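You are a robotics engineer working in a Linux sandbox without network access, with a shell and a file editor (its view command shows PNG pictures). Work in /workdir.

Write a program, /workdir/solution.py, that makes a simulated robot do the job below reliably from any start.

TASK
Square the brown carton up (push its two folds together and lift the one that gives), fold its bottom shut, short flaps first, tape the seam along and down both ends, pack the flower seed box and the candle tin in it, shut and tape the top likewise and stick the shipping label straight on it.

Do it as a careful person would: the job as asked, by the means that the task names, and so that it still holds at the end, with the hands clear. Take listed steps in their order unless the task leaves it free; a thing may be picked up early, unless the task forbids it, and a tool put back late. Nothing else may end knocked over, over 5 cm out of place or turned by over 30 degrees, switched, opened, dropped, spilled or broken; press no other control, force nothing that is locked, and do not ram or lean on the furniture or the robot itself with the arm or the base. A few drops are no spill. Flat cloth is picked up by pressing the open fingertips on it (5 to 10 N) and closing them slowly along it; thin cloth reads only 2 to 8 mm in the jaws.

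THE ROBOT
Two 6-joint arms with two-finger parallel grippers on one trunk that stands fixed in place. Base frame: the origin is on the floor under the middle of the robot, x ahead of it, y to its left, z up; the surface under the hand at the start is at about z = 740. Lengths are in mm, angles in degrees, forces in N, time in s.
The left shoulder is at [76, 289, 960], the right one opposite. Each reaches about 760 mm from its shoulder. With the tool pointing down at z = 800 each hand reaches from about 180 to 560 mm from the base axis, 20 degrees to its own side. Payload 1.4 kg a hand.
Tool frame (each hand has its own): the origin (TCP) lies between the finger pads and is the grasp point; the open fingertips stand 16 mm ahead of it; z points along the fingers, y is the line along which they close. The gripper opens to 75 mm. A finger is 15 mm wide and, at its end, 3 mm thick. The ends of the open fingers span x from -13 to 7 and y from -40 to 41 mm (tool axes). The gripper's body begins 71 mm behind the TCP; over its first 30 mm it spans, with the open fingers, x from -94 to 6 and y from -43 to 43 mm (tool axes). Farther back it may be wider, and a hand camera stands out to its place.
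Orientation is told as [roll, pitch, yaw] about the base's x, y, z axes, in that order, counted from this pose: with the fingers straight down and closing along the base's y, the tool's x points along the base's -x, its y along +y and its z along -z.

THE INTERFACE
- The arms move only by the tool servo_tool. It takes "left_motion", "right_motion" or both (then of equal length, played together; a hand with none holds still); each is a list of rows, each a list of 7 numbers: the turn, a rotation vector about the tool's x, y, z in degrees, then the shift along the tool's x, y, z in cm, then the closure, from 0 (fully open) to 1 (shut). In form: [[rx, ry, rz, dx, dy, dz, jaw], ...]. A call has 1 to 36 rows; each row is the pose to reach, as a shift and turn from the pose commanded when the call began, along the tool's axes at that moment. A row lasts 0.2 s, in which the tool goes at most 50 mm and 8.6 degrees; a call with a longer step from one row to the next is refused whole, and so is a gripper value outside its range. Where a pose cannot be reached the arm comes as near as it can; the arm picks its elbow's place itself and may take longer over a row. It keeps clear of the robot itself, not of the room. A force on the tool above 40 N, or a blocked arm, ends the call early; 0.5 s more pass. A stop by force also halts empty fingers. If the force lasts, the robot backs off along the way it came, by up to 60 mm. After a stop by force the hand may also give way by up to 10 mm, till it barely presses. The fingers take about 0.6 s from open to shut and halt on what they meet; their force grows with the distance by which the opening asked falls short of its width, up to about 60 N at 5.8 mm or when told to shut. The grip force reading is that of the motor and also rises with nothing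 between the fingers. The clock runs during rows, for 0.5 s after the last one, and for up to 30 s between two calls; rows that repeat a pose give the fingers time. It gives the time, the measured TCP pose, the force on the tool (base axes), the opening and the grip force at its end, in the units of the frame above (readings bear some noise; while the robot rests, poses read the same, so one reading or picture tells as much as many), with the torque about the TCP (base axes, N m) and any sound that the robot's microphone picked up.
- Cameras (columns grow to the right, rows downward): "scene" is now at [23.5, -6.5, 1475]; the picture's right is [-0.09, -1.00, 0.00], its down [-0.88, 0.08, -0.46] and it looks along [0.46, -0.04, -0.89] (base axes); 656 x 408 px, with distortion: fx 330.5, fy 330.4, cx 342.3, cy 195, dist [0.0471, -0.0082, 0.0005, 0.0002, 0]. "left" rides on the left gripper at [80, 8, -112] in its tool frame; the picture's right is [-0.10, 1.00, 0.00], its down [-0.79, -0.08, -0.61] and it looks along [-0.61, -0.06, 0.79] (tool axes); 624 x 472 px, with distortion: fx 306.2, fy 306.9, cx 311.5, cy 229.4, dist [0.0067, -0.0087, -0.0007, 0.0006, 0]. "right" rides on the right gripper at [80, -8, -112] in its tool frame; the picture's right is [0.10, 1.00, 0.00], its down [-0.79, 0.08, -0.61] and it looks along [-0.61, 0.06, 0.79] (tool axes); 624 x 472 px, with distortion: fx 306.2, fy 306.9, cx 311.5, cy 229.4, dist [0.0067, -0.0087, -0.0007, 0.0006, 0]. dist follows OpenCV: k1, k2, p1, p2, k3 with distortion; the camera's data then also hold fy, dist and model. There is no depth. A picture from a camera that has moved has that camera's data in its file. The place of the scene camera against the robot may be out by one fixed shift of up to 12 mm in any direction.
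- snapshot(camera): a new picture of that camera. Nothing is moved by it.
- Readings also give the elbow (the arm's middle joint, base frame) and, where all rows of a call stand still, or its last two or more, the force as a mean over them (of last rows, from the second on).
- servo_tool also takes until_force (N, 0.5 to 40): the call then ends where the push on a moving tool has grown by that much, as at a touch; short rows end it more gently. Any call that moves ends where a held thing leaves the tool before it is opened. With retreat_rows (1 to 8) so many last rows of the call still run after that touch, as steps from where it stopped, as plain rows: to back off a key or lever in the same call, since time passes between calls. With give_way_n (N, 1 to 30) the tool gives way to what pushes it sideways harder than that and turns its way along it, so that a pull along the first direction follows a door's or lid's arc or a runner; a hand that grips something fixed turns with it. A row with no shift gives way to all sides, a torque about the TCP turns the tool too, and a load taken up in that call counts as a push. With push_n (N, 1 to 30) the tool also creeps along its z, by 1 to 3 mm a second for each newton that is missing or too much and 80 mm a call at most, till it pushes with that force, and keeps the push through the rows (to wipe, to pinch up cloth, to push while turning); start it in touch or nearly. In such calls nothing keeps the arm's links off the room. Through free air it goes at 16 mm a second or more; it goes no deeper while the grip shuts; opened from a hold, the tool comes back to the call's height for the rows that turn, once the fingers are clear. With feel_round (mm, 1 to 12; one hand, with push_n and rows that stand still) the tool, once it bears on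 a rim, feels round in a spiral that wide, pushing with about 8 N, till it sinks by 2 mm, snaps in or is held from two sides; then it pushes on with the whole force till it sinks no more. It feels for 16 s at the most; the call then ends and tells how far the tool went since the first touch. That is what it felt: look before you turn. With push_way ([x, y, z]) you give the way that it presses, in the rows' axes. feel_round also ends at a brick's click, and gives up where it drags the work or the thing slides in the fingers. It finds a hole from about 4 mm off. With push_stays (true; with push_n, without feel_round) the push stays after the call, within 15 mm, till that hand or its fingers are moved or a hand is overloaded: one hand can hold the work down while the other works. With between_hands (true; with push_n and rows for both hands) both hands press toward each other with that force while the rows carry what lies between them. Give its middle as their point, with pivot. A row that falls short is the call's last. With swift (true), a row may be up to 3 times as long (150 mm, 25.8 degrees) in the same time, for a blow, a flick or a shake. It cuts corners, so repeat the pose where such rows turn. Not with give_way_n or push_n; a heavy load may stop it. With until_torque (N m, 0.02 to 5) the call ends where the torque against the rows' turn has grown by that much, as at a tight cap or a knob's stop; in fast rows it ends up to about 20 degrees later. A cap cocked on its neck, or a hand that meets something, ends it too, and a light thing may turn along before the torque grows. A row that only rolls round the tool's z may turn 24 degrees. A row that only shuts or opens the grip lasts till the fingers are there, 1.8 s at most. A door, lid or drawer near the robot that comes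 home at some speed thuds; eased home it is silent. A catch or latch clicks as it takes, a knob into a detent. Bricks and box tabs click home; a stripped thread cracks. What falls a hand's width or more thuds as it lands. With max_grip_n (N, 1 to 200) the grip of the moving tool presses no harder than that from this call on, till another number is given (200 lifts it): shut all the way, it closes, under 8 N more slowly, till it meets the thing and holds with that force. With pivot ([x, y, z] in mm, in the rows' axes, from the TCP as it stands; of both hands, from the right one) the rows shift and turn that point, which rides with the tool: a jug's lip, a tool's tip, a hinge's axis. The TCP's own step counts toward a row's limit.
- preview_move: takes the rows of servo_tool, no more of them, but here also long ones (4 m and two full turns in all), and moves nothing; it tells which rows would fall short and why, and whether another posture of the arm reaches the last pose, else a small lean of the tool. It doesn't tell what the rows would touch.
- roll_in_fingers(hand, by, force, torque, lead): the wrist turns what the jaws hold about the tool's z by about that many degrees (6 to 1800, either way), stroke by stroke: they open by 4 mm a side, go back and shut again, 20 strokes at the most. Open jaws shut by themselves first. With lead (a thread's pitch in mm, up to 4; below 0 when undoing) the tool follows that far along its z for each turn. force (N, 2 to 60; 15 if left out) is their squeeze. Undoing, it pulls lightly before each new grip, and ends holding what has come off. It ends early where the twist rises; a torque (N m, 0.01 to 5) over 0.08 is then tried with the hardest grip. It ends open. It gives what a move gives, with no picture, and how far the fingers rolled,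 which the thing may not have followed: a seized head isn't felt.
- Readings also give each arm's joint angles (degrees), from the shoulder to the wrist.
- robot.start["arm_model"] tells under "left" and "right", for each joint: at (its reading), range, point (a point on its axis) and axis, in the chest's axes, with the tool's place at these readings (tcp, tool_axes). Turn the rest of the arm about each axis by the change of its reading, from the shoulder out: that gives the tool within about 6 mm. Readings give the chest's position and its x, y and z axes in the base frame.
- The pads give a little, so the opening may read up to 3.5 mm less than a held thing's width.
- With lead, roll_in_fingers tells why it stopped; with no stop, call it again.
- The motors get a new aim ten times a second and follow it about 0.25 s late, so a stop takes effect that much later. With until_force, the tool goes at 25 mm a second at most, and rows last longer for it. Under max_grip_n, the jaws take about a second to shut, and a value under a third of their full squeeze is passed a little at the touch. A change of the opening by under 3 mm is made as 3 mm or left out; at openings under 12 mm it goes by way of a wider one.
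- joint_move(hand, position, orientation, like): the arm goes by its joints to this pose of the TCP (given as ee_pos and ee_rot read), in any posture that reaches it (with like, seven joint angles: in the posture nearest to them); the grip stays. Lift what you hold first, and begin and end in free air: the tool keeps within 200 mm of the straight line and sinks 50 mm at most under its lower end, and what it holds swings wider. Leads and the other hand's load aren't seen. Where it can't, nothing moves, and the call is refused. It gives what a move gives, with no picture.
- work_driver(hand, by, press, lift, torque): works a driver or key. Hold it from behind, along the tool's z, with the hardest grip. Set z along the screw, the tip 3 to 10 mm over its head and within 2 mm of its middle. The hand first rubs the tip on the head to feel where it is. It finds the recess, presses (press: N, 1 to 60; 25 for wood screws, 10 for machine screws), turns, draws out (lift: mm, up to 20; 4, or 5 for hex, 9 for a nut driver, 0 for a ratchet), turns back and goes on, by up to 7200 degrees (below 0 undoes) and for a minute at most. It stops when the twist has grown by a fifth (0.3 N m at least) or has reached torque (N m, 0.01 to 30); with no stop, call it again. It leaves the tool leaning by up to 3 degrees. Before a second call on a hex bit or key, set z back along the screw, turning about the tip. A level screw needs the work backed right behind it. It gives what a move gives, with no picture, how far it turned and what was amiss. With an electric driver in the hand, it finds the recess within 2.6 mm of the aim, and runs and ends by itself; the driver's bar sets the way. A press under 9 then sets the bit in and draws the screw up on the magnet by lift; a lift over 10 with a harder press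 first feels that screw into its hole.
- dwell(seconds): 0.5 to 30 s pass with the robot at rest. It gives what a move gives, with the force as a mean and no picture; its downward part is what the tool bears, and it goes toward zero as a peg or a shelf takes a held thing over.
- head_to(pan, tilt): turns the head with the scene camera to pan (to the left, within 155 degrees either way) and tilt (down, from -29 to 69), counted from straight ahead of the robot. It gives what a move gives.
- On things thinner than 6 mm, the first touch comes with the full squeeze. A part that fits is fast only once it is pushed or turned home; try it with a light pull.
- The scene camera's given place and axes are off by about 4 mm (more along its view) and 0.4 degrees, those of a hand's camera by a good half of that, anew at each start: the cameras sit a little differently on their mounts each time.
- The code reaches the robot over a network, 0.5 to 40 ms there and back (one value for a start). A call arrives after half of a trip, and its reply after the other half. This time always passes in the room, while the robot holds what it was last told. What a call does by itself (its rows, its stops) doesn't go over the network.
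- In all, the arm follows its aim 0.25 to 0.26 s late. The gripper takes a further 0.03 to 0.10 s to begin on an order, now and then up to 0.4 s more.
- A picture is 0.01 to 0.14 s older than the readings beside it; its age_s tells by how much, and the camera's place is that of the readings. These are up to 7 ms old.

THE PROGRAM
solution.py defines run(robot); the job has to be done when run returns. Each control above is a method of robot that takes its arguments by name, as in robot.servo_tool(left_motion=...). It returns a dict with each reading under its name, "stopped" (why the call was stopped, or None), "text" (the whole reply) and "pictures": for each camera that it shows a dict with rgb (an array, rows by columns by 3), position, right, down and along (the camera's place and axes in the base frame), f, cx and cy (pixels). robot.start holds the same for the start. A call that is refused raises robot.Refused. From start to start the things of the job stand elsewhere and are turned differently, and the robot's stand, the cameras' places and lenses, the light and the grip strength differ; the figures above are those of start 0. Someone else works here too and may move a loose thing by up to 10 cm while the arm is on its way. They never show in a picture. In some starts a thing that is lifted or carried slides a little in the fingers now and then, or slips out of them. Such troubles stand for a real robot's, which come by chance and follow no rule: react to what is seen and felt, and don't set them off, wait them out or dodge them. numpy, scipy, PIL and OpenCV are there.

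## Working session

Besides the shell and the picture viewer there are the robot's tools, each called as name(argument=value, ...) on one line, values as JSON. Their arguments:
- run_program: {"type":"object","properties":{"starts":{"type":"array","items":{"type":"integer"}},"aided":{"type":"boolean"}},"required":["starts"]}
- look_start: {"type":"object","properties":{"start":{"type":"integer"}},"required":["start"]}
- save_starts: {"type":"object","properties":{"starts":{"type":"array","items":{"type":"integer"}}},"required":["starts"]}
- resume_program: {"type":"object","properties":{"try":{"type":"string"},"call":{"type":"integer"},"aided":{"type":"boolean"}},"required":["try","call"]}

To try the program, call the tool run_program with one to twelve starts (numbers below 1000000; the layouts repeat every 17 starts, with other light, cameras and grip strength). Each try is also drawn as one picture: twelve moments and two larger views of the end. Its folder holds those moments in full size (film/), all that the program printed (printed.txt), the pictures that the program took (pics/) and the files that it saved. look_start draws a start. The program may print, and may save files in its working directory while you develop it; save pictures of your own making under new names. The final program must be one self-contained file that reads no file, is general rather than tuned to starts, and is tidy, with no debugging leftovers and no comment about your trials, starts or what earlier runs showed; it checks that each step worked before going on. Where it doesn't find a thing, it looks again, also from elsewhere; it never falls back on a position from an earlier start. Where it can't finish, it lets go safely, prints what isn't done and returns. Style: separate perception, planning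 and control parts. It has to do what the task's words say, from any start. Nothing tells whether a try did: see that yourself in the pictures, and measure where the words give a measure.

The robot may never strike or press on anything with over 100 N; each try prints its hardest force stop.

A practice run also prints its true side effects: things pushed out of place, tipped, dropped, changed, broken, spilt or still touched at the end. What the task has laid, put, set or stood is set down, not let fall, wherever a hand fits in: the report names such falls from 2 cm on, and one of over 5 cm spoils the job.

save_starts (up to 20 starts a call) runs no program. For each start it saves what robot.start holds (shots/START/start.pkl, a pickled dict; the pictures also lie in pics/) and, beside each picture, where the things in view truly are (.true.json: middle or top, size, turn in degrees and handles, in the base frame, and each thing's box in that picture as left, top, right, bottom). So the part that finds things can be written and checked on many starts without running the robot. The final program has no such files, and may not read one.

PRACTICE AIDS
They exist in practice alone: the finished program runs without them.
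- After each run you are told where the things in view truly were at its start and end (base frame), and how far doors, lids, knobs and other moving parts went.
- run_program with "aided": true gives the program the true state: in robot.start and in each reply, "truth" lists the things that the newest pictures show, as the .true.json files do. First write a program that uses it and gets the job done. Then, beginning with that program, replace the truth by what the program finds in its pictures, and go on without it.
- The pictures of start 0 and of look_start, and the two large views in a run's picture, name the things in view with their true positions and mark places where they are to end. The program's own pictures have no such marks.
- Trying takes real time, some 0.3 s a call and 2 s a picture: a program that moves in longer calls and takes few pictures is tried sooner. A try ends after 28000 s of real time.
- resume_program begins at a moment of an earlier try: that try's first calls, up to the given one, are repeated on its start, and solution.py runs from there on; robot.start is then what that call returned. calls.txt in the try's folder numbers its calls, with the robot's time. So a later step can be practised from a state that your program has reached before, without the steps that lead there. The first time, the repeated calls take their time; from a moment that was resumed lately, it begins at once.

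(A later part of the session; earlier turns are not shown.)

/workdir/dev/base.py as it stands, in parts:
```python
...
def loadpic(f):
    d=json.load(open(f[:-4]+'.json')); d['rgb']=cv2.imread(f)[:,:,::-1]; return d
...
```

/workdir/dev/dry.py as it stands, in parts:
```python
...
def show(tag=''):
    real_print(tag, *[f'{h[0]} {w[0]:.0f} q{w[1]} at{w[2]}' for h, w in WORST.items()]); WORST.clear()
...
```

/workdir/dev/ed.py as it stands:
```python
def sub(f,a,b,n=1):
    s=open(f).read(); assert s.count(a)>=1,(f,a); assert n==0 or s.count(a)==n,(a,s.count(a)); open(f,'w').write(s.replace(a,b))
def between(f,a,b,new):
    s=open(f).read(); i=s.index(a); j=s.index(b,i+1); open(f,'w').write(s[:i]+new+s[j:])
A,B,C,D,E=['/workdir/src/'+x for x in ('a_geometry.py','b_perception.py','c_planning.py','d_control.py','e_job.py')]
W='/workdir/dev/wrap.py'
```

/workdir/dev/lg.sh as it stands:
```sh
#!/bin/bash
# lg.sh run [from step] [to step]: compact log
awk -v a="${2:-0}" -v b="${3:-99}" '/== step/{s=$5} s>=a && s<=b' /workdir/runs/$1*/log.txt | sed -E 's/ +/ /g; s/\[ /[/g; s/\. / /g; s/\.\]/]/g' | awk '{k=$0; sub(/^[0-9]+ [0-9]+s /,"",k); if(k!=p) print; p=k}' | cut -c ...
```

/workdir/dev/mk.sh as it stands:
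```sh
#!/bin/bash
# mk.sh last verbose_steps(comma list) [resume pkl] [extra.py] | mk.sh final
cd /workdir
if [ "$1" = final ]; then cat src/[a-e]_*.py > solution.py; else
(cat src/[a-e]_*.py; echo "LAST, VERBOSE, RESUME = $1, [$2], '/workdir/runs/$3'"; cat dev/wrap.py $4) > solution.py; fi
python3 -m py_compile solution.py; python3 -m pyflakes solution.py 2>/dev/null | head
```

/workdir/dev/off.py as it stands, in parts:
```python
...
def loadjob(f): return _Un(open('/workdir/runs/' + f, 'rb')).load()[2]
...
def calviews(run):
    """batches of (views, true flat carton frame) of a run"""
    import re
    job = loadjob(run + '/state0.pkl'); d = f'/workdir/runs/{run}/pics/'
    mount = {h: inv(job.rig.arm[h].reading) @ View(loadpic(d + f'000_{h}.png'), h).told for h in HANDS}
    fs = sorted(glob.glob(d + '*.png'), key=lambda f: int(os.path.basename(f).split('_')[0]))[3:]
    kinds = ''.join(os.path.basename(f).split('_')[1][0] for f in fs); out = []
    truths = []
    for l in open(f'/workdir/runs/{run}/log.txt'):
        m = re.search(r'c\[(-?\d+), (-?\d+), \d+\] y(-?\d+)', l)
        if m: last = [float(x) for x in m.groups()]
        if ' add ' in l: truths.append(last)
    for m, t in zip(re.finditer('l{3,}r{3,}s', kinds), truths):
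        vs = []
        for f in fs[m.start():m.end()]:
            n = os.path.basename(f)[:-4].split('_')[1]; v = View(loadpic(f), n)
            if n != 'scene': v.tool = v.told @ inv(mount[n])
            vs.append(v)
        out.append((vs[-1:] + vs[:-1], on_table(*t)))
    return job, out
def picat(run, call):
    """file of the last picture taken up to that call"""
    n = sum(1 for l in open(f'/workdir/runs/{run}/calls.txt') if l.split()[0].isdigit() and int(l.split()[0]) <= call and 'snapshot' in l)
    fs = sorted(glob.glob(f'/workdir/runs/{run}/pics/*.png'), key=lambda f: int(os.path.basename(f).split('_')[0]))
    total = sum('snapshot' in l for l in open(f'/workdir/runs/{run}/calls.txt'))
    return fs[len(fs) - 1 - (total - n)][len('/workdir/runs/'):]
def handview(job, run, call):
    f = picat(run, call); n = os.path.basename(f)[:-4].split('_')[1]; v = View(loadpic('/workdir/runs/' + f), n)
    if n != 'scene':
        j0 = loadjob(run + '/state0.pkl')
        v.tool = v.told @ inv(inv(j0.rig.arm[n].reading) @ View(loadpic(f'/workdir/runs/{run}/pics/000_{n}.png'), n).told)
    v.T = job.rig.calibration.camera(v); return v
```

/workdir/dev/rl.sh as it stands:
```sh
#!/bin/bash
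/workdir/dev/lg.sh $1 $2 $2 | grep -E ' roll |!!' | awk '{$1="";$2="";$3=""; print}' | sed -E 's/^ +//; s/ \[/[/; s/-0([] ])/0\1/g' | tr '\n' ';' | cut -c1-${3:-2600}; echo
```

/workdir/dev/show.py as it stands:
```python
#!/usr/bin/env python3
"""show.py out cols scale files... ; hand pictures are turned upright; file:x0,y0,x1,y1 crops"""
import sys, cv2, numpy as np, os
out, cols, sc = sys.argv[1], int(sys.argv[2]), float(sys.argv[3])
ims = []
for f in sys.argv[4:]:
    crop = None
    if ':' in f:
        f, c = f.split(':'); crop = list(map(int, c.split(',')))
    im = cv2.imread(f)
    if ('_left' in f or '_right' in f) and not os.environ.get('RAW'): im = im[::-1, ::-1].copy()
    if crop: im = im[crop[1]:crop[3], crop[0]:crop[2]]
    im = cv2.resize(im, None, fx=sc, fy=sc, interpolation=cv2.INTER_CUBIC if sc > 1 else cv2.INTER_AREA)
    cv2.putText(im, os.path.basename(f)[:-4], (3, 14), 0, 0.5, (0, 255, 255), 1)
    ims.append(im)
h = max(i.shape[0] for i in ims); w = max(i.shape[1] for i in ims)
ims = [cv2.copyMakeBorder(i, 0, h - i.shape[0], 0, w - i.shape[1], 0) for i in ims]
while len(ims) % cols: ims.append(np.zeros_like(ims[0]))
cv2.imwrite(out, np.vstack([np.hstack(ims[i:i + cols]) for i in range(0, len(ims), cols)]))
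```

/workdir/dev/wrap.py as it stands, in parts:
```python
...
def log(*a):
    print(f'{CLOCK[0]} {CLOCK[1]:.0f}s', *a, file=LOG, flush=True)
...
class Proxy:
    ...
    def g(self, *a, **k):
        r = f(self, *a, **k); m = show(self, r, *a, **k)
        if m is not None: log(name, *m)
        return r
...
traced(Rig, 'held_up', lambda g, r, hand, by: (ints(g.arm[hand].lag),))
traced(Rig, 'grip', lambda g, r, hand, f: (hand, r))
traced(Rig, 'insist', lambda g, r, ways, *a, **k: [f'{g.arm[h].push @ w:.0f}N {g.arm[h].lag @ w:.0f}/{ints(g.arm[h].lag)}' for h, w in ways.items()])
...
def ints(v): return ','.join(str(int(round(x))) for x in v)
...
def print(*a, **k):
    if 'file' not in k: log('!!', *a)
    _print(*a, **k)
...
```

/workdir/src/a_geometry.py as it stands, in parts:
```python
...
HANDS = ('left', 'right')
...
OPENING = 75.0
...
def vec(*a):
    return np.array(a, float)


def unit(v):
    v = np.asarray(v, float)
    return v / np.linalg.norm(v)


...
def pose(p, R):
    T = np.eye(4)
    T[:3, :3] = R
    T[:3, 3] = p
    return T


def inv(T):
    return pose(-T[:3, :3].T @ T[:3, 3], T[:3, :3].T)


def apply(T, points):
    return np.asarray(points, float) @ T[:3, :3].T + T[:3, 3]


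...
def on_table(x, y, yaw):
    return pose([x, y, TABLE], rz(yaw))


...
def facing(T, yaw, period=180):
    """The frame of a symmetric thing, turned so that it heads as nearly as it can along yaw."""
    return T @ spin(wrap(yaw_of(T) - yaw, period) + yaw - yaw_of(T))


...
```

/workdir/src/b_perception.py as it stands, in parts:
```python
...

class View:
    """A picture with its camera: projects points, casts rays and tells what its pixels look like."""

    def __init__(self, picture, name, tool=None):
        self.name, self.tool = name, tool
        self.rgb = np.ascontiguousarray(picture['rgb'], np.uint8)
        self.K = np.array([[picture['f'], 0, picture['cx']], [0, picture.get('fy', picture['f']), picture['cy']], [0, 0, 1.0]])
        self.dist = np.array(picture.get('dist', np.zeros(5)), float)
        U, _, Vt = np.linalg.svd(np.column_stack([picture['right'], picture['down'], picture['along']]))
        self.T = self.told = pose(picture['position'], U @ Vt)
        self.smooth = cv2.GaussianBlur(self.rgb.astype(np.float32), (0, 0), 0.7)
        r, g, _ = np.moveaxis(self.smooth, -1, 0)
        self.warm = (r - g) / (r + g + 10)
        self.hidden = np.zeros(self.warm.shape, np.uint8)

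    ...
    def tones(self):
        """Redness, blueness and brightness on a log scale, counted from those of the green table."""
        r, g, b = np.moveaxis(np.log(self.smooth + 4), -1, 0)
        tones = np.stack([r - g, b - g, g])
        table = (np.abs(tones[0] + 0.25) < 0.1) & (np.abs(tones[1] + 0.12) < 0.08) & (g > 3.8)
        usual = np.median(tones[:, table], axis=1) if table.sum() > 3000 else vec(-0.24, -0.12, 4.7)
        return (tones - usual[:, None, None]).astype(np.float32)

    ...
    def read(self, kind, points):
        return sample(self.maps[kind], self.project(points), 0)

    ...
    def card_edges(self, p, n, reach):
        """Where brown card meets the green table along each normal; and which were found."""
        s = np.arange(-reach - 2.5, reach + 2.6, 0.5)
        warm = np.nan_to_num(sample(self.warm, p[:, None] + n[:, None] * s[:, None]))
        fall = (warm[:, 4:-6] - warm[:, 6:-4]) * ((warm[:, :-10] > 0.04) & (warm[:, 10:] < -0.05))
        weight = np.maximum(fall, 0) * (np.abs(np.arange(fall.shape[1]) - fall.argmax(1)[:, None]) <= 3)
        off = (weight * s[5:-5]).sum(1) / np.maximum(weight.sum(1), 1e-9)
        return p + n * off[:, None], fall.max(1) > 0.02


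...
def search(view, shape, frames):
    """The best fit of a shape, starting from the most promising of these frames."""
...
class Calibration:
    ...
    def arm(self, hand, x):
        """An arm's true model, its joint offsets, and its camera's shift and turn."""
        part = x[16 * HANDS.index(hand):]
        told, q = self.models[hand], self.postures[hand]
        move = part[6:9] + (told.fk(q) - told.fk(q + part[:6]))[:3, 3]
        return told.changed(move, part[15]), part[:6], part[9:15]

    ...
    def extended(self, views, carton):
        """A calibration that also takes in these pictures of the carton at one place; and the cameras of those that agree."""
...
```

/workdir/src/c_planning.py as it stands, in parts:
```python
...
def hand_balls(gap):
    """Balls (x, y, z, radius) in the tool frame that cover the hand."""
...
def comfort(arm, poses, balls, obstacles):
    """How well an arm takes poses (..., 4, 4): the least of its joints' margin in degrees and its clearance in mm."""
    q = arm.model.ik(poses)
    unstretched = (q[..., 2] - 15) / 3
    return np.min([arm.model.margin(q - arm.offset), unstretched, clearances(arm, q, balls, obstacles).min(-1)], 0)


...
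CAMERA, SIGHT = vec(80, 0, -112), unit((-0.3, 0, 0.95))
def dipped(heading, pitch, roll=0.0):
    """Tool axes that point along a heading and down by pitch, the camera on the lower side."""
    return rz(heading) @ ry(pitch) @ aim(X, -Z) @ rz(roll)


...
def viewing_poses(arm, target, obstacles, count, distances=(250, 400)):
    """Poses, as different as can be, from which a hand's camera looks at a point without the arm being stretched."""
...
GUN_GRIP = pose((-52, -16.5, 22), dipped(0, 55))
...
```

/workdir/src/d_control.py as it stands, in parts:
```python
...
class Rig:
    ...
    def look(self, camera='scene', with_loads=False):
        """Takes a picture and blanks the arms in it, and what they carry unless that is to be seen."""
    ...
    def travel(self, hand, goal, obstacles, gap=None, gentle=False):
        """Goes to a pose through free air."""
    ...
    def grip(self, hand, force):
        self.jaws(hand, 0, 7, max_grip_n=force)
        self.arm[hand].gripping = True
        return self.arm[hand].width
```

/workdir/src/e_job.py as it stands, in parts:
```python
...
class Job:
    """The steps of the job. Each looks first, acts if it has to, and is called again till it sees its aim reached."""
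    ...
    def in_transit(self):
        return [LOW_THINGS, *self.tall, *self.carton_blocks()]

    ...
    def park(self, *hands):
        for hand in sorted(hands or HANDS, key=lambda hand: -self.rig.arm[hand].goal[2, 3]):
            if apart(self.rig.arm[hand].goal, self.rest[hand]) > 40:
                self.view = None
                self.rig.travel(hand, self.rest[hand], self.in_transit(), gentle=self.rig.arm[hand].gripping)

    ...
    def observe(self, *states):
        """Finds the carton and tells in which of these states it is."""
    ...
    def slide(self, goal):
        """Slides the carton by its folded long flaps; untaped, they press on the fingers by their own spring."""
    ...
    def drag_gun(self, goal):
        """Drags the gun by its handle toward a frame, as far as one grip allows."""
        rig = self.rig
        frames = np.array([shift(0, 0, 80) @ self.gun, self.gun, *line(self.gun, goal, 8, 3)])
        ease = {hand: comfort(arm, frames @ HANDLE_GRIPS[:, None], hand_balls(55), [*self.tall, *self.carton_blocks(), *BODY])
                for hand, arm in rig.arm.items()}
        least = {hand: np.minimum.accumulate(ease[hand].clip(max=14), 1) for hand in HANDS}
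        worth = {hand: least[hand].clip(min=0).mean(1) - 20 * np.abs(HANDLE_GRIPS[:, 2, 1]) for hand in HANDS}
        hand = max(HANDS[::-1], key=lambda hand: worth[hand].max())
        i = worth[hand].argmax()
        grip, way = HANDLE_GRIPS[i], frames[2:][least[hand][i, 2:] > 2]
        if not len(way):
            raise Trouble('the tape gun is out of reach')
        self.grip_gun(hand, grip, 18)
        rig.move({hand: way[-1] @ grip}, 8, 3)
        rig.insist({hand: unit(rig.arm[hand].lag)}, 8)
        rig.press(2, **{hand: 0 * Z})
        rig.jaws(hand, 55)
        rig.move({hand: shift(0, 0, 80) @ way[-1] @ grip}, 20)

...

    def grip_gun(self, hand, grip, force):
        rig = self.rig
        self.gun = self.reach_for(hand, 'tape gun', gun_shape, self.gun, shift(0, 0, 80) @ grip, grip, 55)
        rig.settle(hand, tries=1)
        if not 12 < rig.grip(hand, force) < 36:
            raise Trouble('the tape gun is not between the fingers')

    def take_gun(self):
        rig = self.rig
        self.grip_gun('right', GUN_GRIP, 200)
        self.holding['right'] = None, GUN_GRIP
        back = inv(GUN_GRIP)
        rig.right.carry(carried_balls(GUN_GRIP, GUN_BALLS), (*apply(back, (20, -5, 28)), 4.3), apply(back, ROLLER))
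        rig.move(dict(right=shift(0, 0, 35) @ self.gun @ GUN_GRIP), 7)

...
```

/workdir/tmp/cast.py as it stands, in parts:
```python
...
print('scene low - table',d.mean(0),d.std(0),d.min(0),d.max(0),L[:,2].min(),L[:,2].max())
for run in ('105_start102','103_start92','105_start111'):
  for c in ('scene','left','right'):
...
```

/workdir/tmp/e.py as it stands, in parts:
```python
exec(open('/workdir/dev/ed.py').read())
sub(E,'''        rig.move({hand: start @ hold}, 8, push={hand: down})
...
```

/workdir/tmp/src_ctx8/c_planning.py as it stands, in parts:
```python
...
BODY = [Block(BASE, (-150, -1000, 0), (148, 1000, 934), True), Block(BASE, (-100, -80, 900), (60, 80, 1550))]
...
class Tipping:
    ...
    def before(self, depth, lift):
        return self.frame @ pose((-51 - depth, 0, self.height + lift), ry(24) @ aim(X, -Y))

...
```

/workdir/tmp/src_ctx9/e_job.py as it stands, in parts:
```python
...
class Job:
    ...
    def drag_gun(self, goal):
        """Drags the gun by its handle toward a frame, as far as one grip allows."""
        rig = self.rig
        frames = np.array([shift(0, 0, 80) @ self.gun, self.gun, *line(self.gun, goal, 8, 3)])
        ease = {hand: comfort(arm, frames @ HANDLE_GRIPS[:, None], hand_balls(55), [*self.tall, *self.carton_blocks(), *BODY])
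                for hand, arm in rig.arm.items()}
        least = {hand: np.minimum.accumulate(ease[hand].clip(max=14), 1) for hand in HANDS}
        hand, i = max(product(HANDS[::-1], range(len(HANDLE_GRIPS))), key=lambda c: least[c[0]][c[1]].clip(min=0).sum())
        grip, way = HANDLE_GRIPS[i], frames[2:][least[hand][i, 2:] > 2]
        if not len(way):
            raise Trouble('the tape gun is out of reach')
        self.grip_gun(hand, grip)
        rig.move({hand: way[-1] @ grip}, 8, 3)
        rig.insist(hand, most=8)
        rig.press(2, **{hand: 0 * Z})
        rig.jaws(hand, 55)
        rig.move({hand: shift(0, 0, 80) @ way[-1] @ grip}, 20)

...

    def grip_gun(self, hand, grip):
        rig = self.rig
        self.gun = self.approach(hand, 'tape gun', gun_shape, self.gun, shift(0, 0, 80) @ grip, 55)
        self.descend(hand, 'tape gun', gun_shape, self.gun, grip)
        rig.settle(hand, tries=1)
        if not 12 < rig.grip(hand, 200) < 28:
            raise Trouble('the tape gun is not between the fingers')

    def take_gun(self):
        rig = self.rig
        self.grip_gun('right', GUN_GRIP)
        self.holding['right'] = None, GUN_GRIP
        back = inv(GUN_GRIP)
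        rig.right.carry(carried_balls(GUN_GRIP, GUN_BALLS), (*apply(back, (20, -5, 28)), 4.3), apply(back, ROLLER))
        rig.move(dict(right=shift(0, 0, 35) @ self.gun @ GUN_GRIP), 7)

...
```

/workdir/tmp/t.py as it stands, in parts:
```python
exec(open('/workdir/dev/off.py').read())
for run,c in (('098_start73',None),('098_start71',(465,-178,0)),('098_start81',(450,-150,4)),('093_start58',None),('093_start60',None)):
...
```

```bash
cd /workdir && python3 - <<'E'
exec(open('dev/ed.py').read())
sub(B,"""class View:
""","""def without_cast(rgb):
    \"\"\"Takes out a camera's colour cast; at its lower edge each camera sees the grey robot.\"\"\"
    height, width, _ = rgb.shape
    grey = rgb[int(0.85 * height):, int(0.35 * width):int(0.65 * width)].reshape(-1, 3) + 1
    return rgb / np.median(grey / grey[:, 1:2], 0)


class View:
""")
sub(B,"self.smooth = cv2.GaussianBlur(self.rgb.astype(np.float32), (0, 0), 0.7)","self.smooth = without_cast(cv2.GaussianBlur(self.rgb.astype(np.float32), (0, 0), 0.7))")
sub(B,"np.abs(tones[0] + 0.25) < 0.1","np.abs(tones[0] + 0.23) < 0.1")
sub(B,"vec(-0.24, -0.12, 4.7)","vec(-0.22, -0.12, 4.6)")
sub(B,"((warm[:, :-10] > 0.04) & (warm[:, 10:] < -0.05))","((warm[:, :-10] > 0.05) & (warm[:, 10:] < -0.04))")
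exec(open('/workdir/dev/off.py').read())
# worst deviation of the per-picture reference from the start's, over recent runs
worst=[]
for d in sorted(glob.glob('runs/10[35]_*/pics')):
    ref={}
    for f in sorted(glob.glob(d+'/*.png'),key=lambda f:int(os.path.basename(f).split('_')[0])):
        im=cv2.GaussianBlur(cv2.imread(f)[...,::-1].astype(np.float32),(0,0),.7); g=np.log(im.mean((0,1))/without_cast(im).mean((0,1))); c=f.split('_')[-1]
        ref.setdefault(c,g); worst.append((np.abs(g-ref[c]).max(),f))
print(len(worst),[(round(float(w),3),f[5:]) for w,f in sorted(worst)[-5:]])
print(without_cast(im).dtype)
# calibration of 102
run='105_start102'; job=loadjob(run+'/state1.pkl'); vs=[]
calls=[int(l.split()[0]) for l in open(f'runs/{run}/calls.txt') if 'snapshot' in l][:12]
fs=sorted(glob.glob(f'runs/{run}/pics/*.png'),key=lambda f:int(os.path.basename(f).split('_')[0]))[4:15]
j0=loadjob(run+'/state0.pkl')
for f in fs:
    n=os.path.basename(f)[:-4].split('_')[1]; v=View(loadpic(f),n)
    if n!='scene': v.tool=v.told@inv(inv(j0.rig.arm[n].reading)@View(loadpic(f'runs/{run}/pics/000_{n}.png'),n).told)
    vs.append(v)
c,ag=job.rig.calibration.extended(vs[-1:]+vs[:-1],job.carton.frame); print(ag,c.places,c.x[16:22])
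E
sed -n '/^452 /,/^470 /p' runs/105_start103/calls.txt | grep -v preview | tr '\n' ';'; echo; grep FORCE runs/105_start103/log.txt runs/103_start82/log.txt runs/103_start95/log.txt | cut -c1-150
dev/mk.sh 11 10 105_start103/state10.pkl
```

```text
1352 [(0.02, '103_start90/pics/039_right.png'), (0.021, '105_start106/pics/244_scene.png'), (0.025, '103_start90/pics/200_right.png'), (0.026, '103_start90/pics/487_right.png'), (0.027, '103_start90/pics/494_right.png')]
float32
['scene', 'left', 'left', 'left', 'left', 'left', 'right', 'right', 'right', 'right', 'right'] [[ 378.8 -168.3  -89.2]] [-0.5 -0.4  0.9  1.1 -2.2  5.1]
452 531.5 s servo_tool;453 532.5 s dwell;454 532.5 s snapshot;456 533.9 s servo_tool;458 534.6 s servo_tool;459 535.6 s dwell;460 535.6 s snapshot;462 536.8 s servo_tool;464 537.8 s servo_tool;466 538.5 s servo_tool;468 539.4 s servo_tool;469 540.2 s joint_move;
runs/105_start103/log.txt:955 980s FORCE left -11,8,27 at 396,-78,892 q 51,28,0,98,17,111,62
runs/105_start103/log.txt:957 981s FORCE left -8,8,27 at 396,-78,892 q 51,28,0,99,17,111,62
runs/105_start103/log.txt:959 982s FORCE left -9,9,27 at 396,-78,892 q 51,28,0,99,17,111,62
runs/105_start103/log.txt:961 983s FORCE left -9,8,27 at 396,-78,892 q 51,28,0,99,17,111,62
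runs/103_start82/log.txt:1012 1000s FORCE left -8,9,26 at 398,-76,890 q 50,28,0,98,18,109,64
runs/103_start82/log.txt:1014 1001s FORCE left -9,9,26 at 398,-75,888 q 50,28,0,98,18,109,64
runs/103_start82/log.txt:1016 1002s FORCE left -8,9,27 at 398,-75,888 q 50,28,0,98,18,109,64
runs/103_start82/log.txt:1018 1003s FORCE left -9,9,26 at 398,-75,888 q 50,28,0,98,18,109,64
runs/103_start95/log.txt:929 947s FORCE left -8,8,26 at 398,-82,901 q 51,26,0,99,15,111,64
```

```bash
cd /workdir && python3 - <<'E'
exec(open('dev/ed.py').read())
sub(E,"self.grip_gun(hand, grip, 18)","self.grip_gun(hand, grip)")
sub(E,"def grip_gun(self, hand, grip, force):","def grip_gun(self, hand, grip):")
sub(E,"if not 12 < rig.grip(hand, force) < 36:","if not 12 < rig.grip(hand, 18) < 36:")
sub(E,"""        self.grip_gun('right', GUN_GRIP, 200)
""","""        self.grip_gun('right', GUN_GRIP)
        rig.grip('right', 200)
""")
sub(W,"lambda g, r, hand, f: (hand, r))","lambda g, r, hand, f: (hand, r, g.robot.before[hand + '_grip_force'], ints(g.arm[hand].lag)))")
E
dev/mk.sh 11 "" 105_start103/state10.pkl; dev/rl.sh 105_start111 15 3000;  dev/lg.sh 105_start111 15 15 | grep -v " roll \|held_up" | cut -c1-170
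```

```text
122 -52[141 -4 -52];125 -52[131 0 -53];125 -42[129 0 -45];125 -32[128 0 -41];125 -22[128 0 -29] r;125 -12[128 0 -17];127 -10[132 1 -14];127 16[133 -1 14];102 16[106 0 9];102 9[109 1 8];102 9[106 1 6];90 9[92 3 6];78 9[78 4 5];66 9[65 3 5];58 9[56 1 4];46 9[42 5 5];46 18[58 -1 26];102 16[112 -1 25];102 9[113 1 17];102 9[109 -6 4];90 9[90 -1 4];78 9[77 2 4];66 9[65 2 4];54 9[53 3 3];54 18[63 -2 22];102 16[113 1 24];102 9[115 -1 17];102 9[108 -7 3];90 9[92 0 3];78 9[79 3 3];66 9[66 3 2];54 9[51 2 2];54 18[64 -1 20];102 16[112 1 23];102 9[114 -1 17];102 9[109 -4 2];90 9[94 0 2];78 9[79 1 2];66 9[66 1 2];54 9[52 1 1];trouble: the tape does not come off the roll;trouble: stopped in row 6 (right hand): the held thing left the tool;122 -52[139 -2 -51];125 -52[131 2 -50];125 -42[130 1 -43];125 -32[127 0 -33];125 -22[127 0 -26] r;125 -12[127 0 -16];127 -10[135 -1 -10];127 16[134 1 17];102 16[108 0 12] r;102 9[110 1 11];102 9[107 0 9];90 9[94 1 9] r;78 9[80 2 10];66 9[68 0 9] r;58 9[59 0 9] r;46 9[47 -1 9];34 9[35 1 9] r;22 9[21 0 9] r;10 9[10 0 9];-2 9[0 0 8] r;-14 9[-12 -1 8];-26 9[-25 0 8] r;-38 9[-35 0 8] r;-50 9[-48 0 8];-62 9[-61 0 8] r;-74 9[-74 -1 8] r;-76 9[-76 -1 8];-88 9[-88 0 7];-100 9[-100 0 7] r;-102 16[-99 -2 14];-133 16[-130 1 14];-133 -17[-130 -1 -20];-120 -17[-121 2 -22];-123 -18[-118 0 -21] r;-123 -26[-119 0 -28];-123 -35[-119 0 -36];-123 -44[-119 -1 -46] r;-123 -53[-120 1 -57] sr;-140 -48[-136 1 -49];

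991 1038s == step 15 tape the top
991 1038s find carton [429.7 -115.2 13.1] [91 87 47 53] q0.91
991 1038s find tape gun [540.1 -588.6 7.8] [] q0.71
1001 1046s refit q0.80 d12
1001 1046s approach right tape gun [549.5 -584.3 8.8]
1015 1054s grip right 21.8
1031 1075s refit q0.31 d7
1031 1075s roller off [-2.2 22.2 -4.3]
1032 1075s refit q0.90 d0
1128 1134s !! trouble: the tape does not come off the roll
1155 1166s find carton [431.8 -115.2 13.1] [92 90 54 78] q0.88
1155 1166s find tape gun [543.2 -585.6 8.3] [] q0.72
1165 1174s refit q0.78 d11
1165 1174s approach right tape gun [552.3 -582.6 9 ]
1179 1182s grip right 21.8
1181 1184s STOP stopped in row 6 (right hand): the held thing left the tool; the commanded pose is now the measured one ('right', '521,-620,820', '-7,-39,15', 'F', '0,1,0
1182 1185s RESYNC right
1182 1185s !! trouble: stopped in row 6 (right hand): the held thing left the tool
1191 1193s find carton [430.5 -115.2 13.2] [92 90 52 56] q0.91
1191 1193s find tape gun [546.5 -591.3 11.6] [] q0.70
1201 1200s refit q0.78 d10
1201 1200s approach right tape gun [554.9 -588 12.3]
1214 1209s grip right 22.0
1232 1231s refit q0.46 d24
1232 1231s roller off [1 -11.3 2.1]
1233 1231s refit q0.89 d1
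1329 1291s HEARD snap, rip
1351 1318s REACH right hand out of reach, approached as far as the arm can: row 1 (row 1: the arm can't take that pose from this posture; short by 0.0 mm and 3.0 degrees)
1352 1318s RESYNC right
1359 1326s find carton [431 -114.9 12.9] [92 87 79 87] q0.95
1359 1326s tape length 67
1359 1326s find tape gun [544.8 -585.1 6.6] [] q0.71
```

resume_program(try="105_start103", call=444)

```text
start 103: the program ran to its end; ended at 657 s after 172 calls; force stops 0; side effects: none; picture: runs/107_start103/film.png
truly, at the start (base frame, mm): brown carton middle [474.0, -265.0, 742.0], turned -75.0 degrees; flower seed box middle [502.0, -58.0, 760.0], turned -146.0 degrees; brown carton inside top [431.0, -277.0, 818.0], turned -75.0 degrees; candle tin middle [560.0, 66.0, 761.0], turned 85.0 degrees; shipping label middle [673.0, 47.0, 815.0], turned -116.0 degrees; brown carton front bottom flap middle [389.0, -289.0, 742.0], turned to 0.0 degrees (shut 90.0, open 0.0); brown carton left bottom flap middle [383.0, -254.0, 748.0], turned to 0.0 degrees (shut 90.0, open 0.0); brown carton back bottom flap middle [428.0, -433.0, 751.0], turned to 0.0 degrees (shut 90.0, open 0.0); brown carton left wall middle [465.0, -231.0, 748.0], turned to 2.0 degrees (shut 90.0, open 0.0); brown carton back wall middle [514.0, -410.0, 751.0], turned to 178.0 degrees (shut 90.0, open 0.0); brown carton left top flap middle [547.0, -209.0, 748.0], turned to 0.0 degrees (shut 90.0, open 0.0); brown carton front top flap middle [560.0, -242.0, 742.0], turned to 0.0 degrees (shut 90.0, open 0.0); brown carton back top flap middle [600.0, -386.0, 751.0], turned to 0.0 degrees (shut 90.0, open 0.0); spare tape roll middle [485.0, 255.0,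 764.0], turned -90.0 degrees; green tape gun middle [519.0, -593.0, 769.0], turned 9.0 degrees
truly, at the end (base frame, mm): brown carton middle [432.0, -47.0, 866.0], turned -179.0 degrees; flower seed box middle [393.0, 221.0, 760.0], turned -120.0 degrees; brown carton inside top [434.0, -123.0, 911.0], turned -179.0 degrees; candle tin middle [541.0, 165.0, 761.0], turned 0.0 degrees; shipping label middle [673.0, 47.0, 815.0], turned -116.0 degrees; spare tape roll middle [485.0, 255.0, 764.0], turned -90.0 degrees; green tape gun middle [516.0, -596.0, 769.0], turned 10.0 degrees; brown carton back wall middle [429.0, -200.0, 866.0], turned to 92.6 degrees (shut 90.0, open 0.0); brown carton right wall middle [319.0, -126.0, 866.0], turned to 87.4 degrees (shut 90.0, open 0.0); brown carton right bottom flap middle [357.0, -127.0, 913.0], turned to 90.0 degrees (shut 90.0, open 0.0); brown carton back bottom flap middle [429.0, -162.0, 917.0], turned to 90.3 degrees (shut 90.0, open 0.0); brown carton back top flap middle [429.0, -199.0, 778.0], turned to 1.6 degrees (shut 90.0, open 0.0)
truly, parts that move: brown carton front bottom flap turns from 90 (shut) to 0 (open) degrees: 0 at the start, -0.8 to 90.3 on the way, 90.3 at the end; brown carton left bottom flap turns from 90 (shut) to 0 (open) degrees: 0 at the start, 0 to 145.5 on the way, 90 at the end; brown carton back bottom flap turns from 90 (shut) to 0 (open) degrees: 0 at the start, -14.6 to 90.3 on the way, 90.3 at the end; brown carton left wall turns from 90 (shut) to 0 (open) degrees: 2 at the start, 2 to 135 on the way, 87.4 at the end; brown carton back wall turns from 90 (shut) to 0 (open) degrees: 178 at the start, 45 to 178 on the way, 92.6 at the end; brown carton left top flap turns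 from 90 (shut) to 0 (open) degrees: 0 at the start, 0 to 0 on the way, -0 at the end; brown carton front top flap turns from 90 (shut) to 0 (open) degrees: 0 at the start, -0.3 to 4.4 on the way, 0.4 at the end; brown carton back top flap turns from 90 (shut) to 0 (open) degrees: 0 at the start, -1.2 to 2.4 on the way, 1.6 at the end
[10:444] end [616, 656.6]
```

```bash
cd /workdir && dev/lg.sh 107_start103 10 10 | grep -v " roll \|held_up" | cut -c1-150; grep -h -B1 "roller off" runs/10[357]_*/log.txt | grep -v "^--" | awk '{$1="";$2="";print}' | paste - - | sed -E 's/ +/ /g' | sort | tr '\n' ';' | sed 's/refit//g; s/roller off//g'; python3 - <<'E'
exec(open('/workdir/dev/off.py').read())
import subprocess
fs=['runs/'+picat('105_start111',c)+':230,50,400,220' for c in (1031,1232)]
for l in open('runs/105_start111/log.txt'):
    if 'roller off' in l: fs.append('runs/'+picat('105_start111',int(l.split()[0]))+':230,20,400,190'); break
subprocess.run(['python3','dev/show.py','tmp/r.png','3','3',*fs])
E
sed -n '/^GUN_GRIP/,/^def plan_slide/p' src/c_planning.py
```

```text
444 524s == step 10 tape the bottom
445 524s find carton [428.1 -122.1 0.4] [89 82 48 55] q0.94
445 524s find tape gun [517.5 -596.5 9.8] [] q0.74
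454 532s refit q0.78 d6
454 532s approach right tape gun [522.7 -595.1 10 ]
466 541s grip right 22.1 16.9 -1,1,0
468 543s grip right 21.8 56.9 -1,1,0
486 563s refit q0.67 d13
486 563s roller off [0.8 -3.2 1.5]
487 563s refit q0.93 d0
616 657s find carton [429 -123.9 1 ] [89 88 83 84] q0.97
616 657s tape length 67
616 657s find tape gun [514.2 -599 11.2] [] q0.74
616 657s !! end [616, 656.6]
  q0.31 d7	  [-2.2 22.2 -4.3];  q0.40 d20	  [ 3.1 -8. 3.4];  q0.40 d25	  [ 0. -4.7 0.5];  q0.41 d25	  [ 2.2 -2.9 2.2];  q0.42 d24	  [ 1.7 -7.9 2.2];  q0.43 d25	  [0.4 2.4 0. ];  q0.44 d21	  [ 5.3 -8. 5.6];  q0.45 d24	  [ 0.9 -8.1 1.6];  q0.46 d24	  [ 1. -11.3 2.1];  q0.46 d28	  [ 4.7 -9.5 5.3];  q0.46 d6	  [-1. -7.4 -0.2];  q0.47 d20	  [ 3.1 -10.5 3.8];  q0.47 d26	  [ 1.6 -8.9 2.2];  q0.49 d18	  [ 4.8 -12.2 5.4];  q0.52 d21	  [ 1.9 -7.3 3.1];  q0.53 d19	  [ 1.1 -10.6 4.1];  q0.53 d21	  [ 0.7 -5.3 1.6];  q0.56 d21	  [-0.7 -0.6 -0.6];  q0.57 d22	  [-0.6 -6.2 0.8];  q0.58 d19	  [ 0.8 -4. 1.7];  q0.59 d22	  [ 0.3 -10.3 2.9];  q0.60 d12	  [-2.7 2.8 -3.2];  q0.61 d19	  [ 1.9 -2.3 2.5];  q0.63 d20	  [ 2.4 -3.9 3.3];  q0.63 d21	  [ 0.1 1.1 -0.2];  q0.64 d12	  [ 0.6 -2.8 1.2];  q0.64 d13	  [-2.1 -3. -1.5];  q0.66 d14	  [ 0. -0.5 0.1];  q0.66 d17	  [-0.4 -4.3 0.4];  q0.66 d26	  [-2. -5. -1.];  q0.67 d13	  [ 0.4 -2.6 0.9];  q0.67 d13	  [ 0.8 -3.2 1.5];  q0.67 d15	  [ 0.8 -9.2 2.4];  q0.67 d19	  [ 0.1 -3.3 0.7];  q0.68 d16	  [-0.3 -5.3 0.6];GUN_GRIP = pose((-52, -16.5, 22), dipped(0, 55))
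HANDLE_GRIPS = np.array([pose((x, -16.5, 24 + abs(roll) / 6), rx(roll) @ dipped(heading, pitch)) for roll in (0, 10, -10, 22, -22)
                         for x, heading, pitch in [*product((-60, -95, -130), (0,), (55, 70, 40, 85)), (-115, 180, 70), (-115, 180, 85)]])
GUN_BALLS = np.array([(x, -16.5, 29, 18) for x in (-140, -115, -90)] + [(105, -30, 29, 32), (141, -51, 15, 16), (141, -51, 43, 16)]
                     + [(39 + 30 * sincos(a)[0], 8 + 30 * sincos(a)[1], 29, 34) for a in range(0, 360, 60)], float)


def carried_balls(grip, balls):
    """Balls given in a thing's frame, in the frame of the tool that holds it with this grip."""
    return np.c_[apply(inv(grip), balls[:, :3]), balls[:, 3]]


GUN_IN_HAND = np.vstack([hand_balls(21), carried_balls(GUN_GRIP, GUN_BALLS)])


def gun_pose(carton, grip, x, z, slope, y=0.0):
    """The gun upright in the plane of the seam, its roller at (x, y, z) and its handle sloping up toward the robot."""
    R = ry(slope) @ rx(90)
    return carton @ pose(vec(x, y, z) - R @ ROLLER, R) @ grip


def slid_grip(grip, aside):
    """The grip that explains a roller which is that far to the side, by a small shift and a turn in the fingers."""
    slide = np.clip(aside / 2, -6, 6)
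    turn = pose((0, 0, 0), ry(-math.degrees((aside - slide) / (ROLLER[0] - grip[0, 3]))))
    return inv(shift(*grip[:3, 3] + slide * Z) @ turn @ shift(*-grip[:3, 3])) @ grip


def straddle_pose(carton, hold, x, y, z):
    """The open left hand with a fingertip on each long flap; a hold is a place on the seam, a heading and a pitch."""
    return fingertip(carton, (hold[0] + x, y, z), dipped(*hold[1:]))


def plan_slide(arms, start, goal, top, obstacles):
```

View /workdir/tmp/r.png

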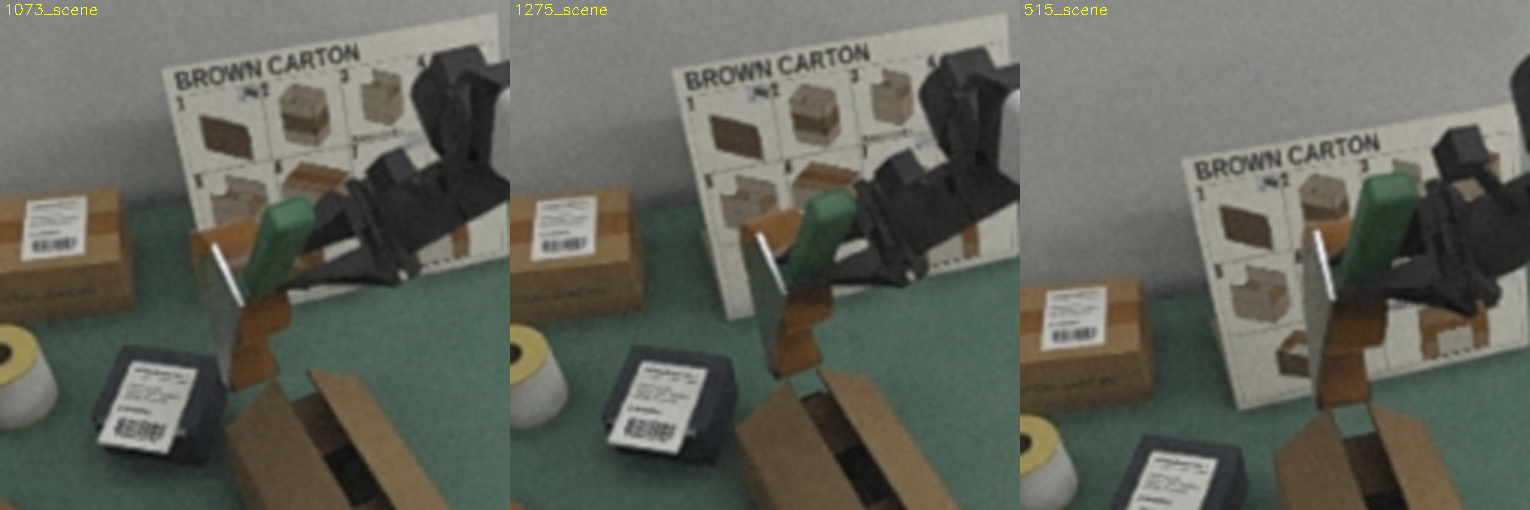

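```bash
cd /workdir; dev/lg.sh 105_start103 14 14 | grep -v "held_up\|refit" | cut -c1-110 | tail -32; echo; dev/lg.sh 105_start113 9 9 | grep -v "held_up\|refit" | cut -c1-110 | tail -30; sed -n '330,352p' src/c_planning.py
```

```text
848 874s insist 3N -4/1,-4,3 3N -3/0,2,2
850 876s insist 3N -0/3,-1,-2 3N -0/0,1,0
858 880s insist 4N 2/2,1,-3 6N 6/0,-5,-5
868 910s find carton [379.2 -73.4 -90.6] [92 87 2 0] q0.88
875 924s grip right 3.1
884 937s find carton [427.6 -110.6 13.2] [94 86 -3 2] q0.88
905 954s insist 7N 2/0,3,1
907 955s insist 7N 1/1,2,1
909 956s insist 7N -3/2,-2,2
917 960s insist 4N -4/3,-2,3
923 963s insist 4N 0/2,-3,0
935 970s insist 7N -2/-1,4,-3
937 971s insist 7N 3/1,-1,-4
945 975s insist 11N 3/6,-21,14
953 979s insist 12N 7/7,-24,4
955 980s FORCE left -11,8,27 at 396,-78,892 q 51,28,0,98,17,111,62
957 981s FORCE left -8,8,27 at 396,-78,892 q 51,28,0,99,17,111,62
959 982s FORCE left -9,9,27 at 396,-78,892 q 51,28,0,99,17,111,62
961 983s FORCE left -9,8,27 at 396,-78,892 q 51,28,0,99,17,111,62
961 983s insist 12N 17/7,-23,-16
970 995s find carton [427.6 -110.2 13.2] [94 90 19 53] q0.91
997 1016s insist 2N -7/5,0,7
1005 1020s insist 0N -2/4,1,2
1009 1022s insist 1N 2/2,0,-2
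1017 1025s insist 3N 3/-3,-1,-4
1025 1030s insist 5N 2/-4,-1,-2
1037 1036s insist 4N -2/0,4,-3
1045 1040s insist 8N 0/0,0,0
1047 1041s insist 8N -1/-1,-1,2
1055 1045s insist 9N 2/-2,-4,0
1063 1049s insist 8N -4/-1,-5,4
1073 1066s find carton [428.6 -107.9 13.1] [93 88 50 52] q0.93

291 391s grip right 3.0
300 402s find carton [396 -122.9 -89.8] [86 2 6 2] q0.87
321 419s insist 4N -0/0,-1,3 4N -0/0,1,2
323 420s insist 4N 2/1,-3,2 4N 0/-1,2,2
325 421s insist 4N 2/1,-3,0 4N -1/-2,0,2
327 423s insist 4N 2/1,-2,-2 4N 0/-2,1,0
335 427s insist 2N -6/2,-2,6 -0N -6/2,1,6
343 431s insist 3N 1/0,0,-1 1N -0/3,-1,1
349 435s insist 3N 0/-2,0,0 3N 4/-1,-3,-2
357 439s insist 5N 3/0,2,-3 7N 6/-2,-4,-5
367 469s find carton [395.7 -123.8 -89.6] [87 88 3 -1] q0.91
378 484s grip right 2.9
387 498s find carton [428.4 -125.9 0.1] [90 86 -2 2] q0.80
414 518s insist 5N -4/0,-5,-3
420 522s insist 8N 3/-2,3,-1
428 526s insist 10N 1/2,13,9
436 529s insist 12N 3/2,12,3
444 534s insist 12N 17/-7,9,-17
453 546s find carton [429.6 -123.9 0.3] [90 85 -1 26] q0.81
476 565s insist 3N -5/3,-2,5
478 566s insist 3N 0/4,1,0
482 569s insist 3N -0/3,-1,0
486 571s insist 4N 1/3,-2,-1
488 572s insist 4N 2/2,-2,-2
500 579s insist 5N -3/0,4,-1
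502 580s insist 5N 1/0,-1,-1
510 584s insist 7N -0/-1,4,-2
516 587s insist 7N -3/0,2,2
518 588s insist 7N -3/0,-1,3
528 606s find carton [431.5 -127 0.2] [89 80 44 57] q0.87
        return self.frame[:3, :3] @ rx(SIDE[hand] * self.angle(hand, mark)) @ (-SIDE[hand] * Y)

    def balanced(self, pushes):
        """Adds the push with which a hand that backs or holds keeps the carton in place."""
        against = -sum(pushes.values()) @ self.frame[:3, 1] * self.frame[:3, 1]
        helping = dict(back=0.85 * against, hold=0.75 * against - 12 * Z)
        return {hand: pushes[hand] if hand in pushes else helping[role] for hand, role in self.roles.items()}

    def ready(self, hand):
        return shift(0, 0, 35) @ self.at(hand, -15)

    def key_poses(self, hand):
        return [self.ready(hand)] + [self.at(hand, mark) for mark in np.linspace(-12, self.marks[-1], 6)]


def flap_grips(upright, leans):
    """Grips from above on the standing long flaps, in the carton's frame."""
    hinge = (CLOSED_END if upright else LONG_TIP) + LONG_HINGE
    return [pose((0, side * SHORT / 2, hinge), rx(side * lean)) @ pose((0, 0, 56), dipped(heading, pitch))
            for (side, lean), heading, pitch in product(zip((1, -1), leans), (0, 180), (60, 70, 80, 90)) if lean <= STANDING]


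STANDING = 20.0
```

```bash
cd /workdir && cat > dev/rips.py <<'E'
import sys,re,glob
for d in sorted(sum((glob.glob(f'/workdir/runs/{a}_*') for a in sys.argv[1:]),[])):
    out=''
    for l in open(d+'/log.txt'):
        if 'roller off' in l: out+=' | '
        m=re.search(r' roll (-?\d+) (-?\d+) \[(.*)\] ?(\w*)',l)
        if m:
            x,z=int(m[1]),int(m[2]); a=[int(float(v)) for v in m[3].split()]
            if x==125 and z==-52: out+=f'({a[2]})'
            if m[4]: out+=f' F{a[2]}{m[4]} ' if x>110 else f' N{a[2]}{m[4]}' if x<-110 else m[4]
    print(d.split('/')[-1],re.sub(' +',' ',out))
E
python3 dev/rips.py 103 105 107
```

```text
103_start82  | (-49) F-32r rrrrrrrrrrr N-8r N-24r N-50r N-54sr N-54s | (-50) F-39r F-24r rrrrrrrrrrrr N-16r N-25r N-45r N-62sr
103_start84  | (-48) F-31r rrrrrrrrrr N-21r N-33r N-52r N-60s | (-50) F-39r F-15r rrrrrrrrrrrr N-24r N-51r N-60sr
103_start88  | (-47) F-21r rrrrrrrrrrrr N-20r N-33r N-51r N-61s | (-46) F-38r F-14r rrrrrrrrrrr N-26r N-51r N-59sr
103_start90  | (-51) F-26r rrrrrrrrrrrr N-23r N-46r N-65s | (-51) F-41r F-15r rrrrrrrrrrrr N-23r N-30r N-47r N-58sr
103_start91  | (-48) F-30r rrrrrrrrrrr N-13r N-28r N-45r N-56s | (-51) F-36r F-20r rrrrrrrrrrrr N-20r N-27r N-44r N-61sr
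103_start92  | (-44) F-20r rrrrrrrrrrrr N-19r N-28r N-45r N-53s | (-44) F-37r F-16r rrrrrrrrrrr N-14r N-30r N-49r N-58sr
103_start95  | (-47) F-34r rrrrrrrrrrrr N-17r N-31r N-47r N-60s | (-49) F-42r F-17r rrrrrrrrrrrr N-21r N-29r N-47r N-57sr
103_start98  | (-48) F-32r rrrrrrrrrrrr N-16r N-26r N-44r N-56s | (-52) F-43r F-19r rrrrrrrrrrrr N-26r N-30r N-48r N-58sr
105_start100  | (-46) F-23r rrrrrrrrrrr N-13r N-45r N-56s | (-50) F-30r F-14r rrrrrrrrrrrr N-20r N-26r N-46r N-55sr
105_start102 
105_start103  | (-49) F-23r rrrrrrrrrrrr N-15r N-27r N-43r N-56s | (-48) F-36r F-8r rrrrrrrrrrrr N-21r N-28r N-46r N-60sr
105_start104  | (-47) F-33r F-24r F-5r rrrrrrrrrrr N3r N1r N-2r | rr N-19r N-36r N-53r N-58s | (-49) F-26r rrrrrrrrrrrr N-24r N-50r N-60sr
105_start106  | (-51) F-24r rrrrrrrrrrrr N-17r N-50r N-59s | (-48) F-33r F-14r rrrrrrrrrrr N-21r N-46r N-61sr
105_start110  | (-46) F-30r rrrrrrrrrrr N-19r N-25r N-51r N-62s | (-51) F-43r F-25r rrrrrrrrrrrr N-24r N-51r N-66sr
105_start111  | (-45) F-32r rrrrrrrrrrrrr N-31r N-48r N-59s | (-53) F-29r | (-50) F-26r rrrrrrrrrrrr N-21r N-46r N-57sr
105_start113  | (-51) F-35r F-13r rrrrrrrrrrrr N-12r N-25r N-42r N-55s | (-53) F-41r F-22r rrrrrrrrrrrr N-22r N-47r N-56sr
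105_start114  | (-43) F-28r rrrrrrrrrrr N-10r N-24r N-48r N-53s | (-54) F-28r rrrrrrrrrrrr N-21r N-49r N-57sr
107_start103  | (-49) F-22r rrrrrrrrrrr N-16r N-29r N-47r N-60s
```

```bash
cd /workdir && cat > tmp/far.py <<'E'
def fixup(job):
    def turn():
        for yaw in (60, 105):
            job.observe('upright')
            job.slide(on_table(400, -130, yaw))
        job.observe('upright')
        target = apply(facing(job.carton.frame, 90), (112, 0, 50))
        for goal in viewing_poses(job.rig.left, target, [*job.in_transit(), *BODY], 3):
            job.rig.travel('left', goal, job.in_transit(), OPENING); job.rig.look('left')
        return True
    steps = job.steps()
    Job.steps = lambda s: steps + [('turn', turn)]
E
dev/mk.sh 18 "" 105_start114/state17.pkl tmp/far.py
```

```text
(no output)
```

resume_program(try="105_start114", call=1192)

```text
start 114: the program ran to its end; ended at 1268 s after 53 calls; force stops 0; side effects: none; picture: runs/108_start114/film.png
truly, at the start (base frame, mm): brown carton middle [445.0, -132.0, 742.0], turned -78.0 degrees; flower seed box middle [276.0, 130.0, 760.0], turned 114.0 degrees; brown carton inside top [402.0, -142.0, 818.0], turned -78.0 degrees; candle tin middle [300.0, 231.0, 761.0], turned -129.0 degrees; shipping label middle [593.0, 71.0, 815.0], turned -86.0 degrees; brown carton left bottom flap middle [355.0, -116.0, 748.0], turned to 0.0 degrees (shut 90.0, open 0.0); brown carton front bottom flap middle [359.0, -151.0, 742.0], turned to 0.0 degrees (shut 90.0, open 0.0); brown carton left wall middle [438.0, -98.0, 748.0], turned to 2.0 degrees (shut 90.0, open 0.0); spare tape roll middle [385.0, 355.0, 764.0], turned -90.0 degrees; brown carton back bottom flap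 middle [391.0, -298.0, 751.0], turned to 0.0 degrees (shut 90.0, open 0.0); brown carton left top flap middle [521.0, -80.0, 748.0], turned to 0.0 degrees (shut 90.0, open 0.0); brown carton front top flap middle [532.0, -113.0, 742.0], turned to 0.0 degrees (shut 90.0, open 0.0); brown carton back wall middle [477.0, -279.0, 751.0], turned to 178.0 degrees (shut 90.0, open 0.0); label feeder middle [619.0, 72.0, 777.0], turned -86.0 degrees; spare printer roll middle [605.0, 325.0, 780.0], turned -90.0 degrees; brown carton back top flap middle [564.0, -260.0, 751.0], turned to 0.0 degrees (shut 90.0, open 0.0)
truly, at the end (base frame, mm): brown carton middle [439.0, -201.0, 792.0], turned -155.0 degrees; shipping label middle [395.0, -103.0, 845.0], turned -65.0 degrees; brown carton back top flap middle [384.0, -99.0, 843.0], turned to 90.3 degrees (shut 90.0, open 0.0); brown carton right top flap middle [336.0, -163.0, 839.0], turned to 90.0 degrees (shut 90.0, open 0.0); brown carton front top flap middle [423.0, -166.0, 843.0], turned to 90.2 degrees (shut 90.0, open 0.0); brown carton back wall middle [368.0, -65.0, 792.0], turned to 92.6 degrees (shut 90.0, open 0.0); brown carton right wall middle [302.0, -180.0, 792.0], turned to 87.4 degrees (shut 90.0, open 0.0); brown carton left wall middle [505.0, -85.0, 792.0], turned to 87.4 degrees (shut 90.0, open 0.0); green tape gun middle [481.0, -534.0, 769.0], turned 14.0 degrees; label feeder middle [619.0, 72.0, 777.0], turned -86.0 degrees; spare tape roll middle [465.0, -755.0, 764.0], turned -90.0 degrees
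truly, parts that move: brown carton left bottom flap turns from 90 (shut) to 0 (open) degrees: 0 at the start, 0 to 144.4 on the way, 89.7 at the end; brown carton front bottom flap turns from 90 (shut) to 0 (open) degrees: 0 at the start, -1 to 90.3 on the way, 90 at the end; brown carton left wall turns from 90 (shut) to 0 (open) degrees: 2 at the start, 2 to 135 on the way, 87.4 at the end; brown carton back bottom flap turns from 90 (shut) to 0 (open) degrees: 0 at the start, -9.5 to 90.3 on the way, 90 at the end; brown carton left top flap turns from 90 (shut) to 0 (open) degrees: 0 at the start, 0 to 149.2 on the way, 90.5 at the end; brown carton front top flap turns from 90 (shut) to 0 (open) degrees: 0 at the start, -1.4 to 90.3 on the way, 90.2 at the end; brown carton back wall turns from 90 (shut) to 0 (open) degrees: 178 at the start, 45 to 178 on the way, 92.6 at the end; brown carton back top flap turns from 90 (shut) to 0 (open) degrees: 0 at the start, -1.9 to 90.3 on the way, 90.3 at the end
[17:1192] end [1245, 1267.6]
```

```bash
cd /workdir && cat > tmp/far.py <<'E'
def far_look(job, z):
    c = facing(job.carton.frame, 0); target = apply(c, (112, 0, z)); rnd = np.random.default_rng(0)
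    for hand in HANDS:
        arm = job.rig.arm[hand]; poses = []
        for h, p, r, d in rnd.uniform((-180, 35, -180, 170), (180, 80, 180, 300), (8000, 4)):
            R = dipped(h, p, r); poses.append(pose(target - d * R @ unit((-0.7, 0, 0.7) if False else (-0.2, rnd.uniform(-.6, .6), 0.95)) - R @ CAMERA, R))
        poses = np.array(poses); ease = comfort(arm, poses, hand_balls(OPENING), [*job.in_transit(), *BODY])
        cam = poses[:, :3, 3] + poses[:, :3, :3] @ CAMERA - target
        good = (cam @ c[:3, 0]) / np.linalg.norm(cam, axis=1) - 5 * (ease < 7); i = good.argmax(); log('far', hand, good[i])
        try: job.rig.travel(hand, poses[i], job.in_transit(), OPENING); job.rig.look(hand)
        except Trouble as t: log(t)
        job.park()
def fixup(job):
    def turn():
        job.observe('upright'); far_look(job, 60)
        return True
    steps = job.steps()
    Job.steps = lambda s: steps + [('turn', turn)]
E
dev/mk.sh 18 "" 105_start114/state17.pkl tmp/far.py
```

```text
(no output)
```

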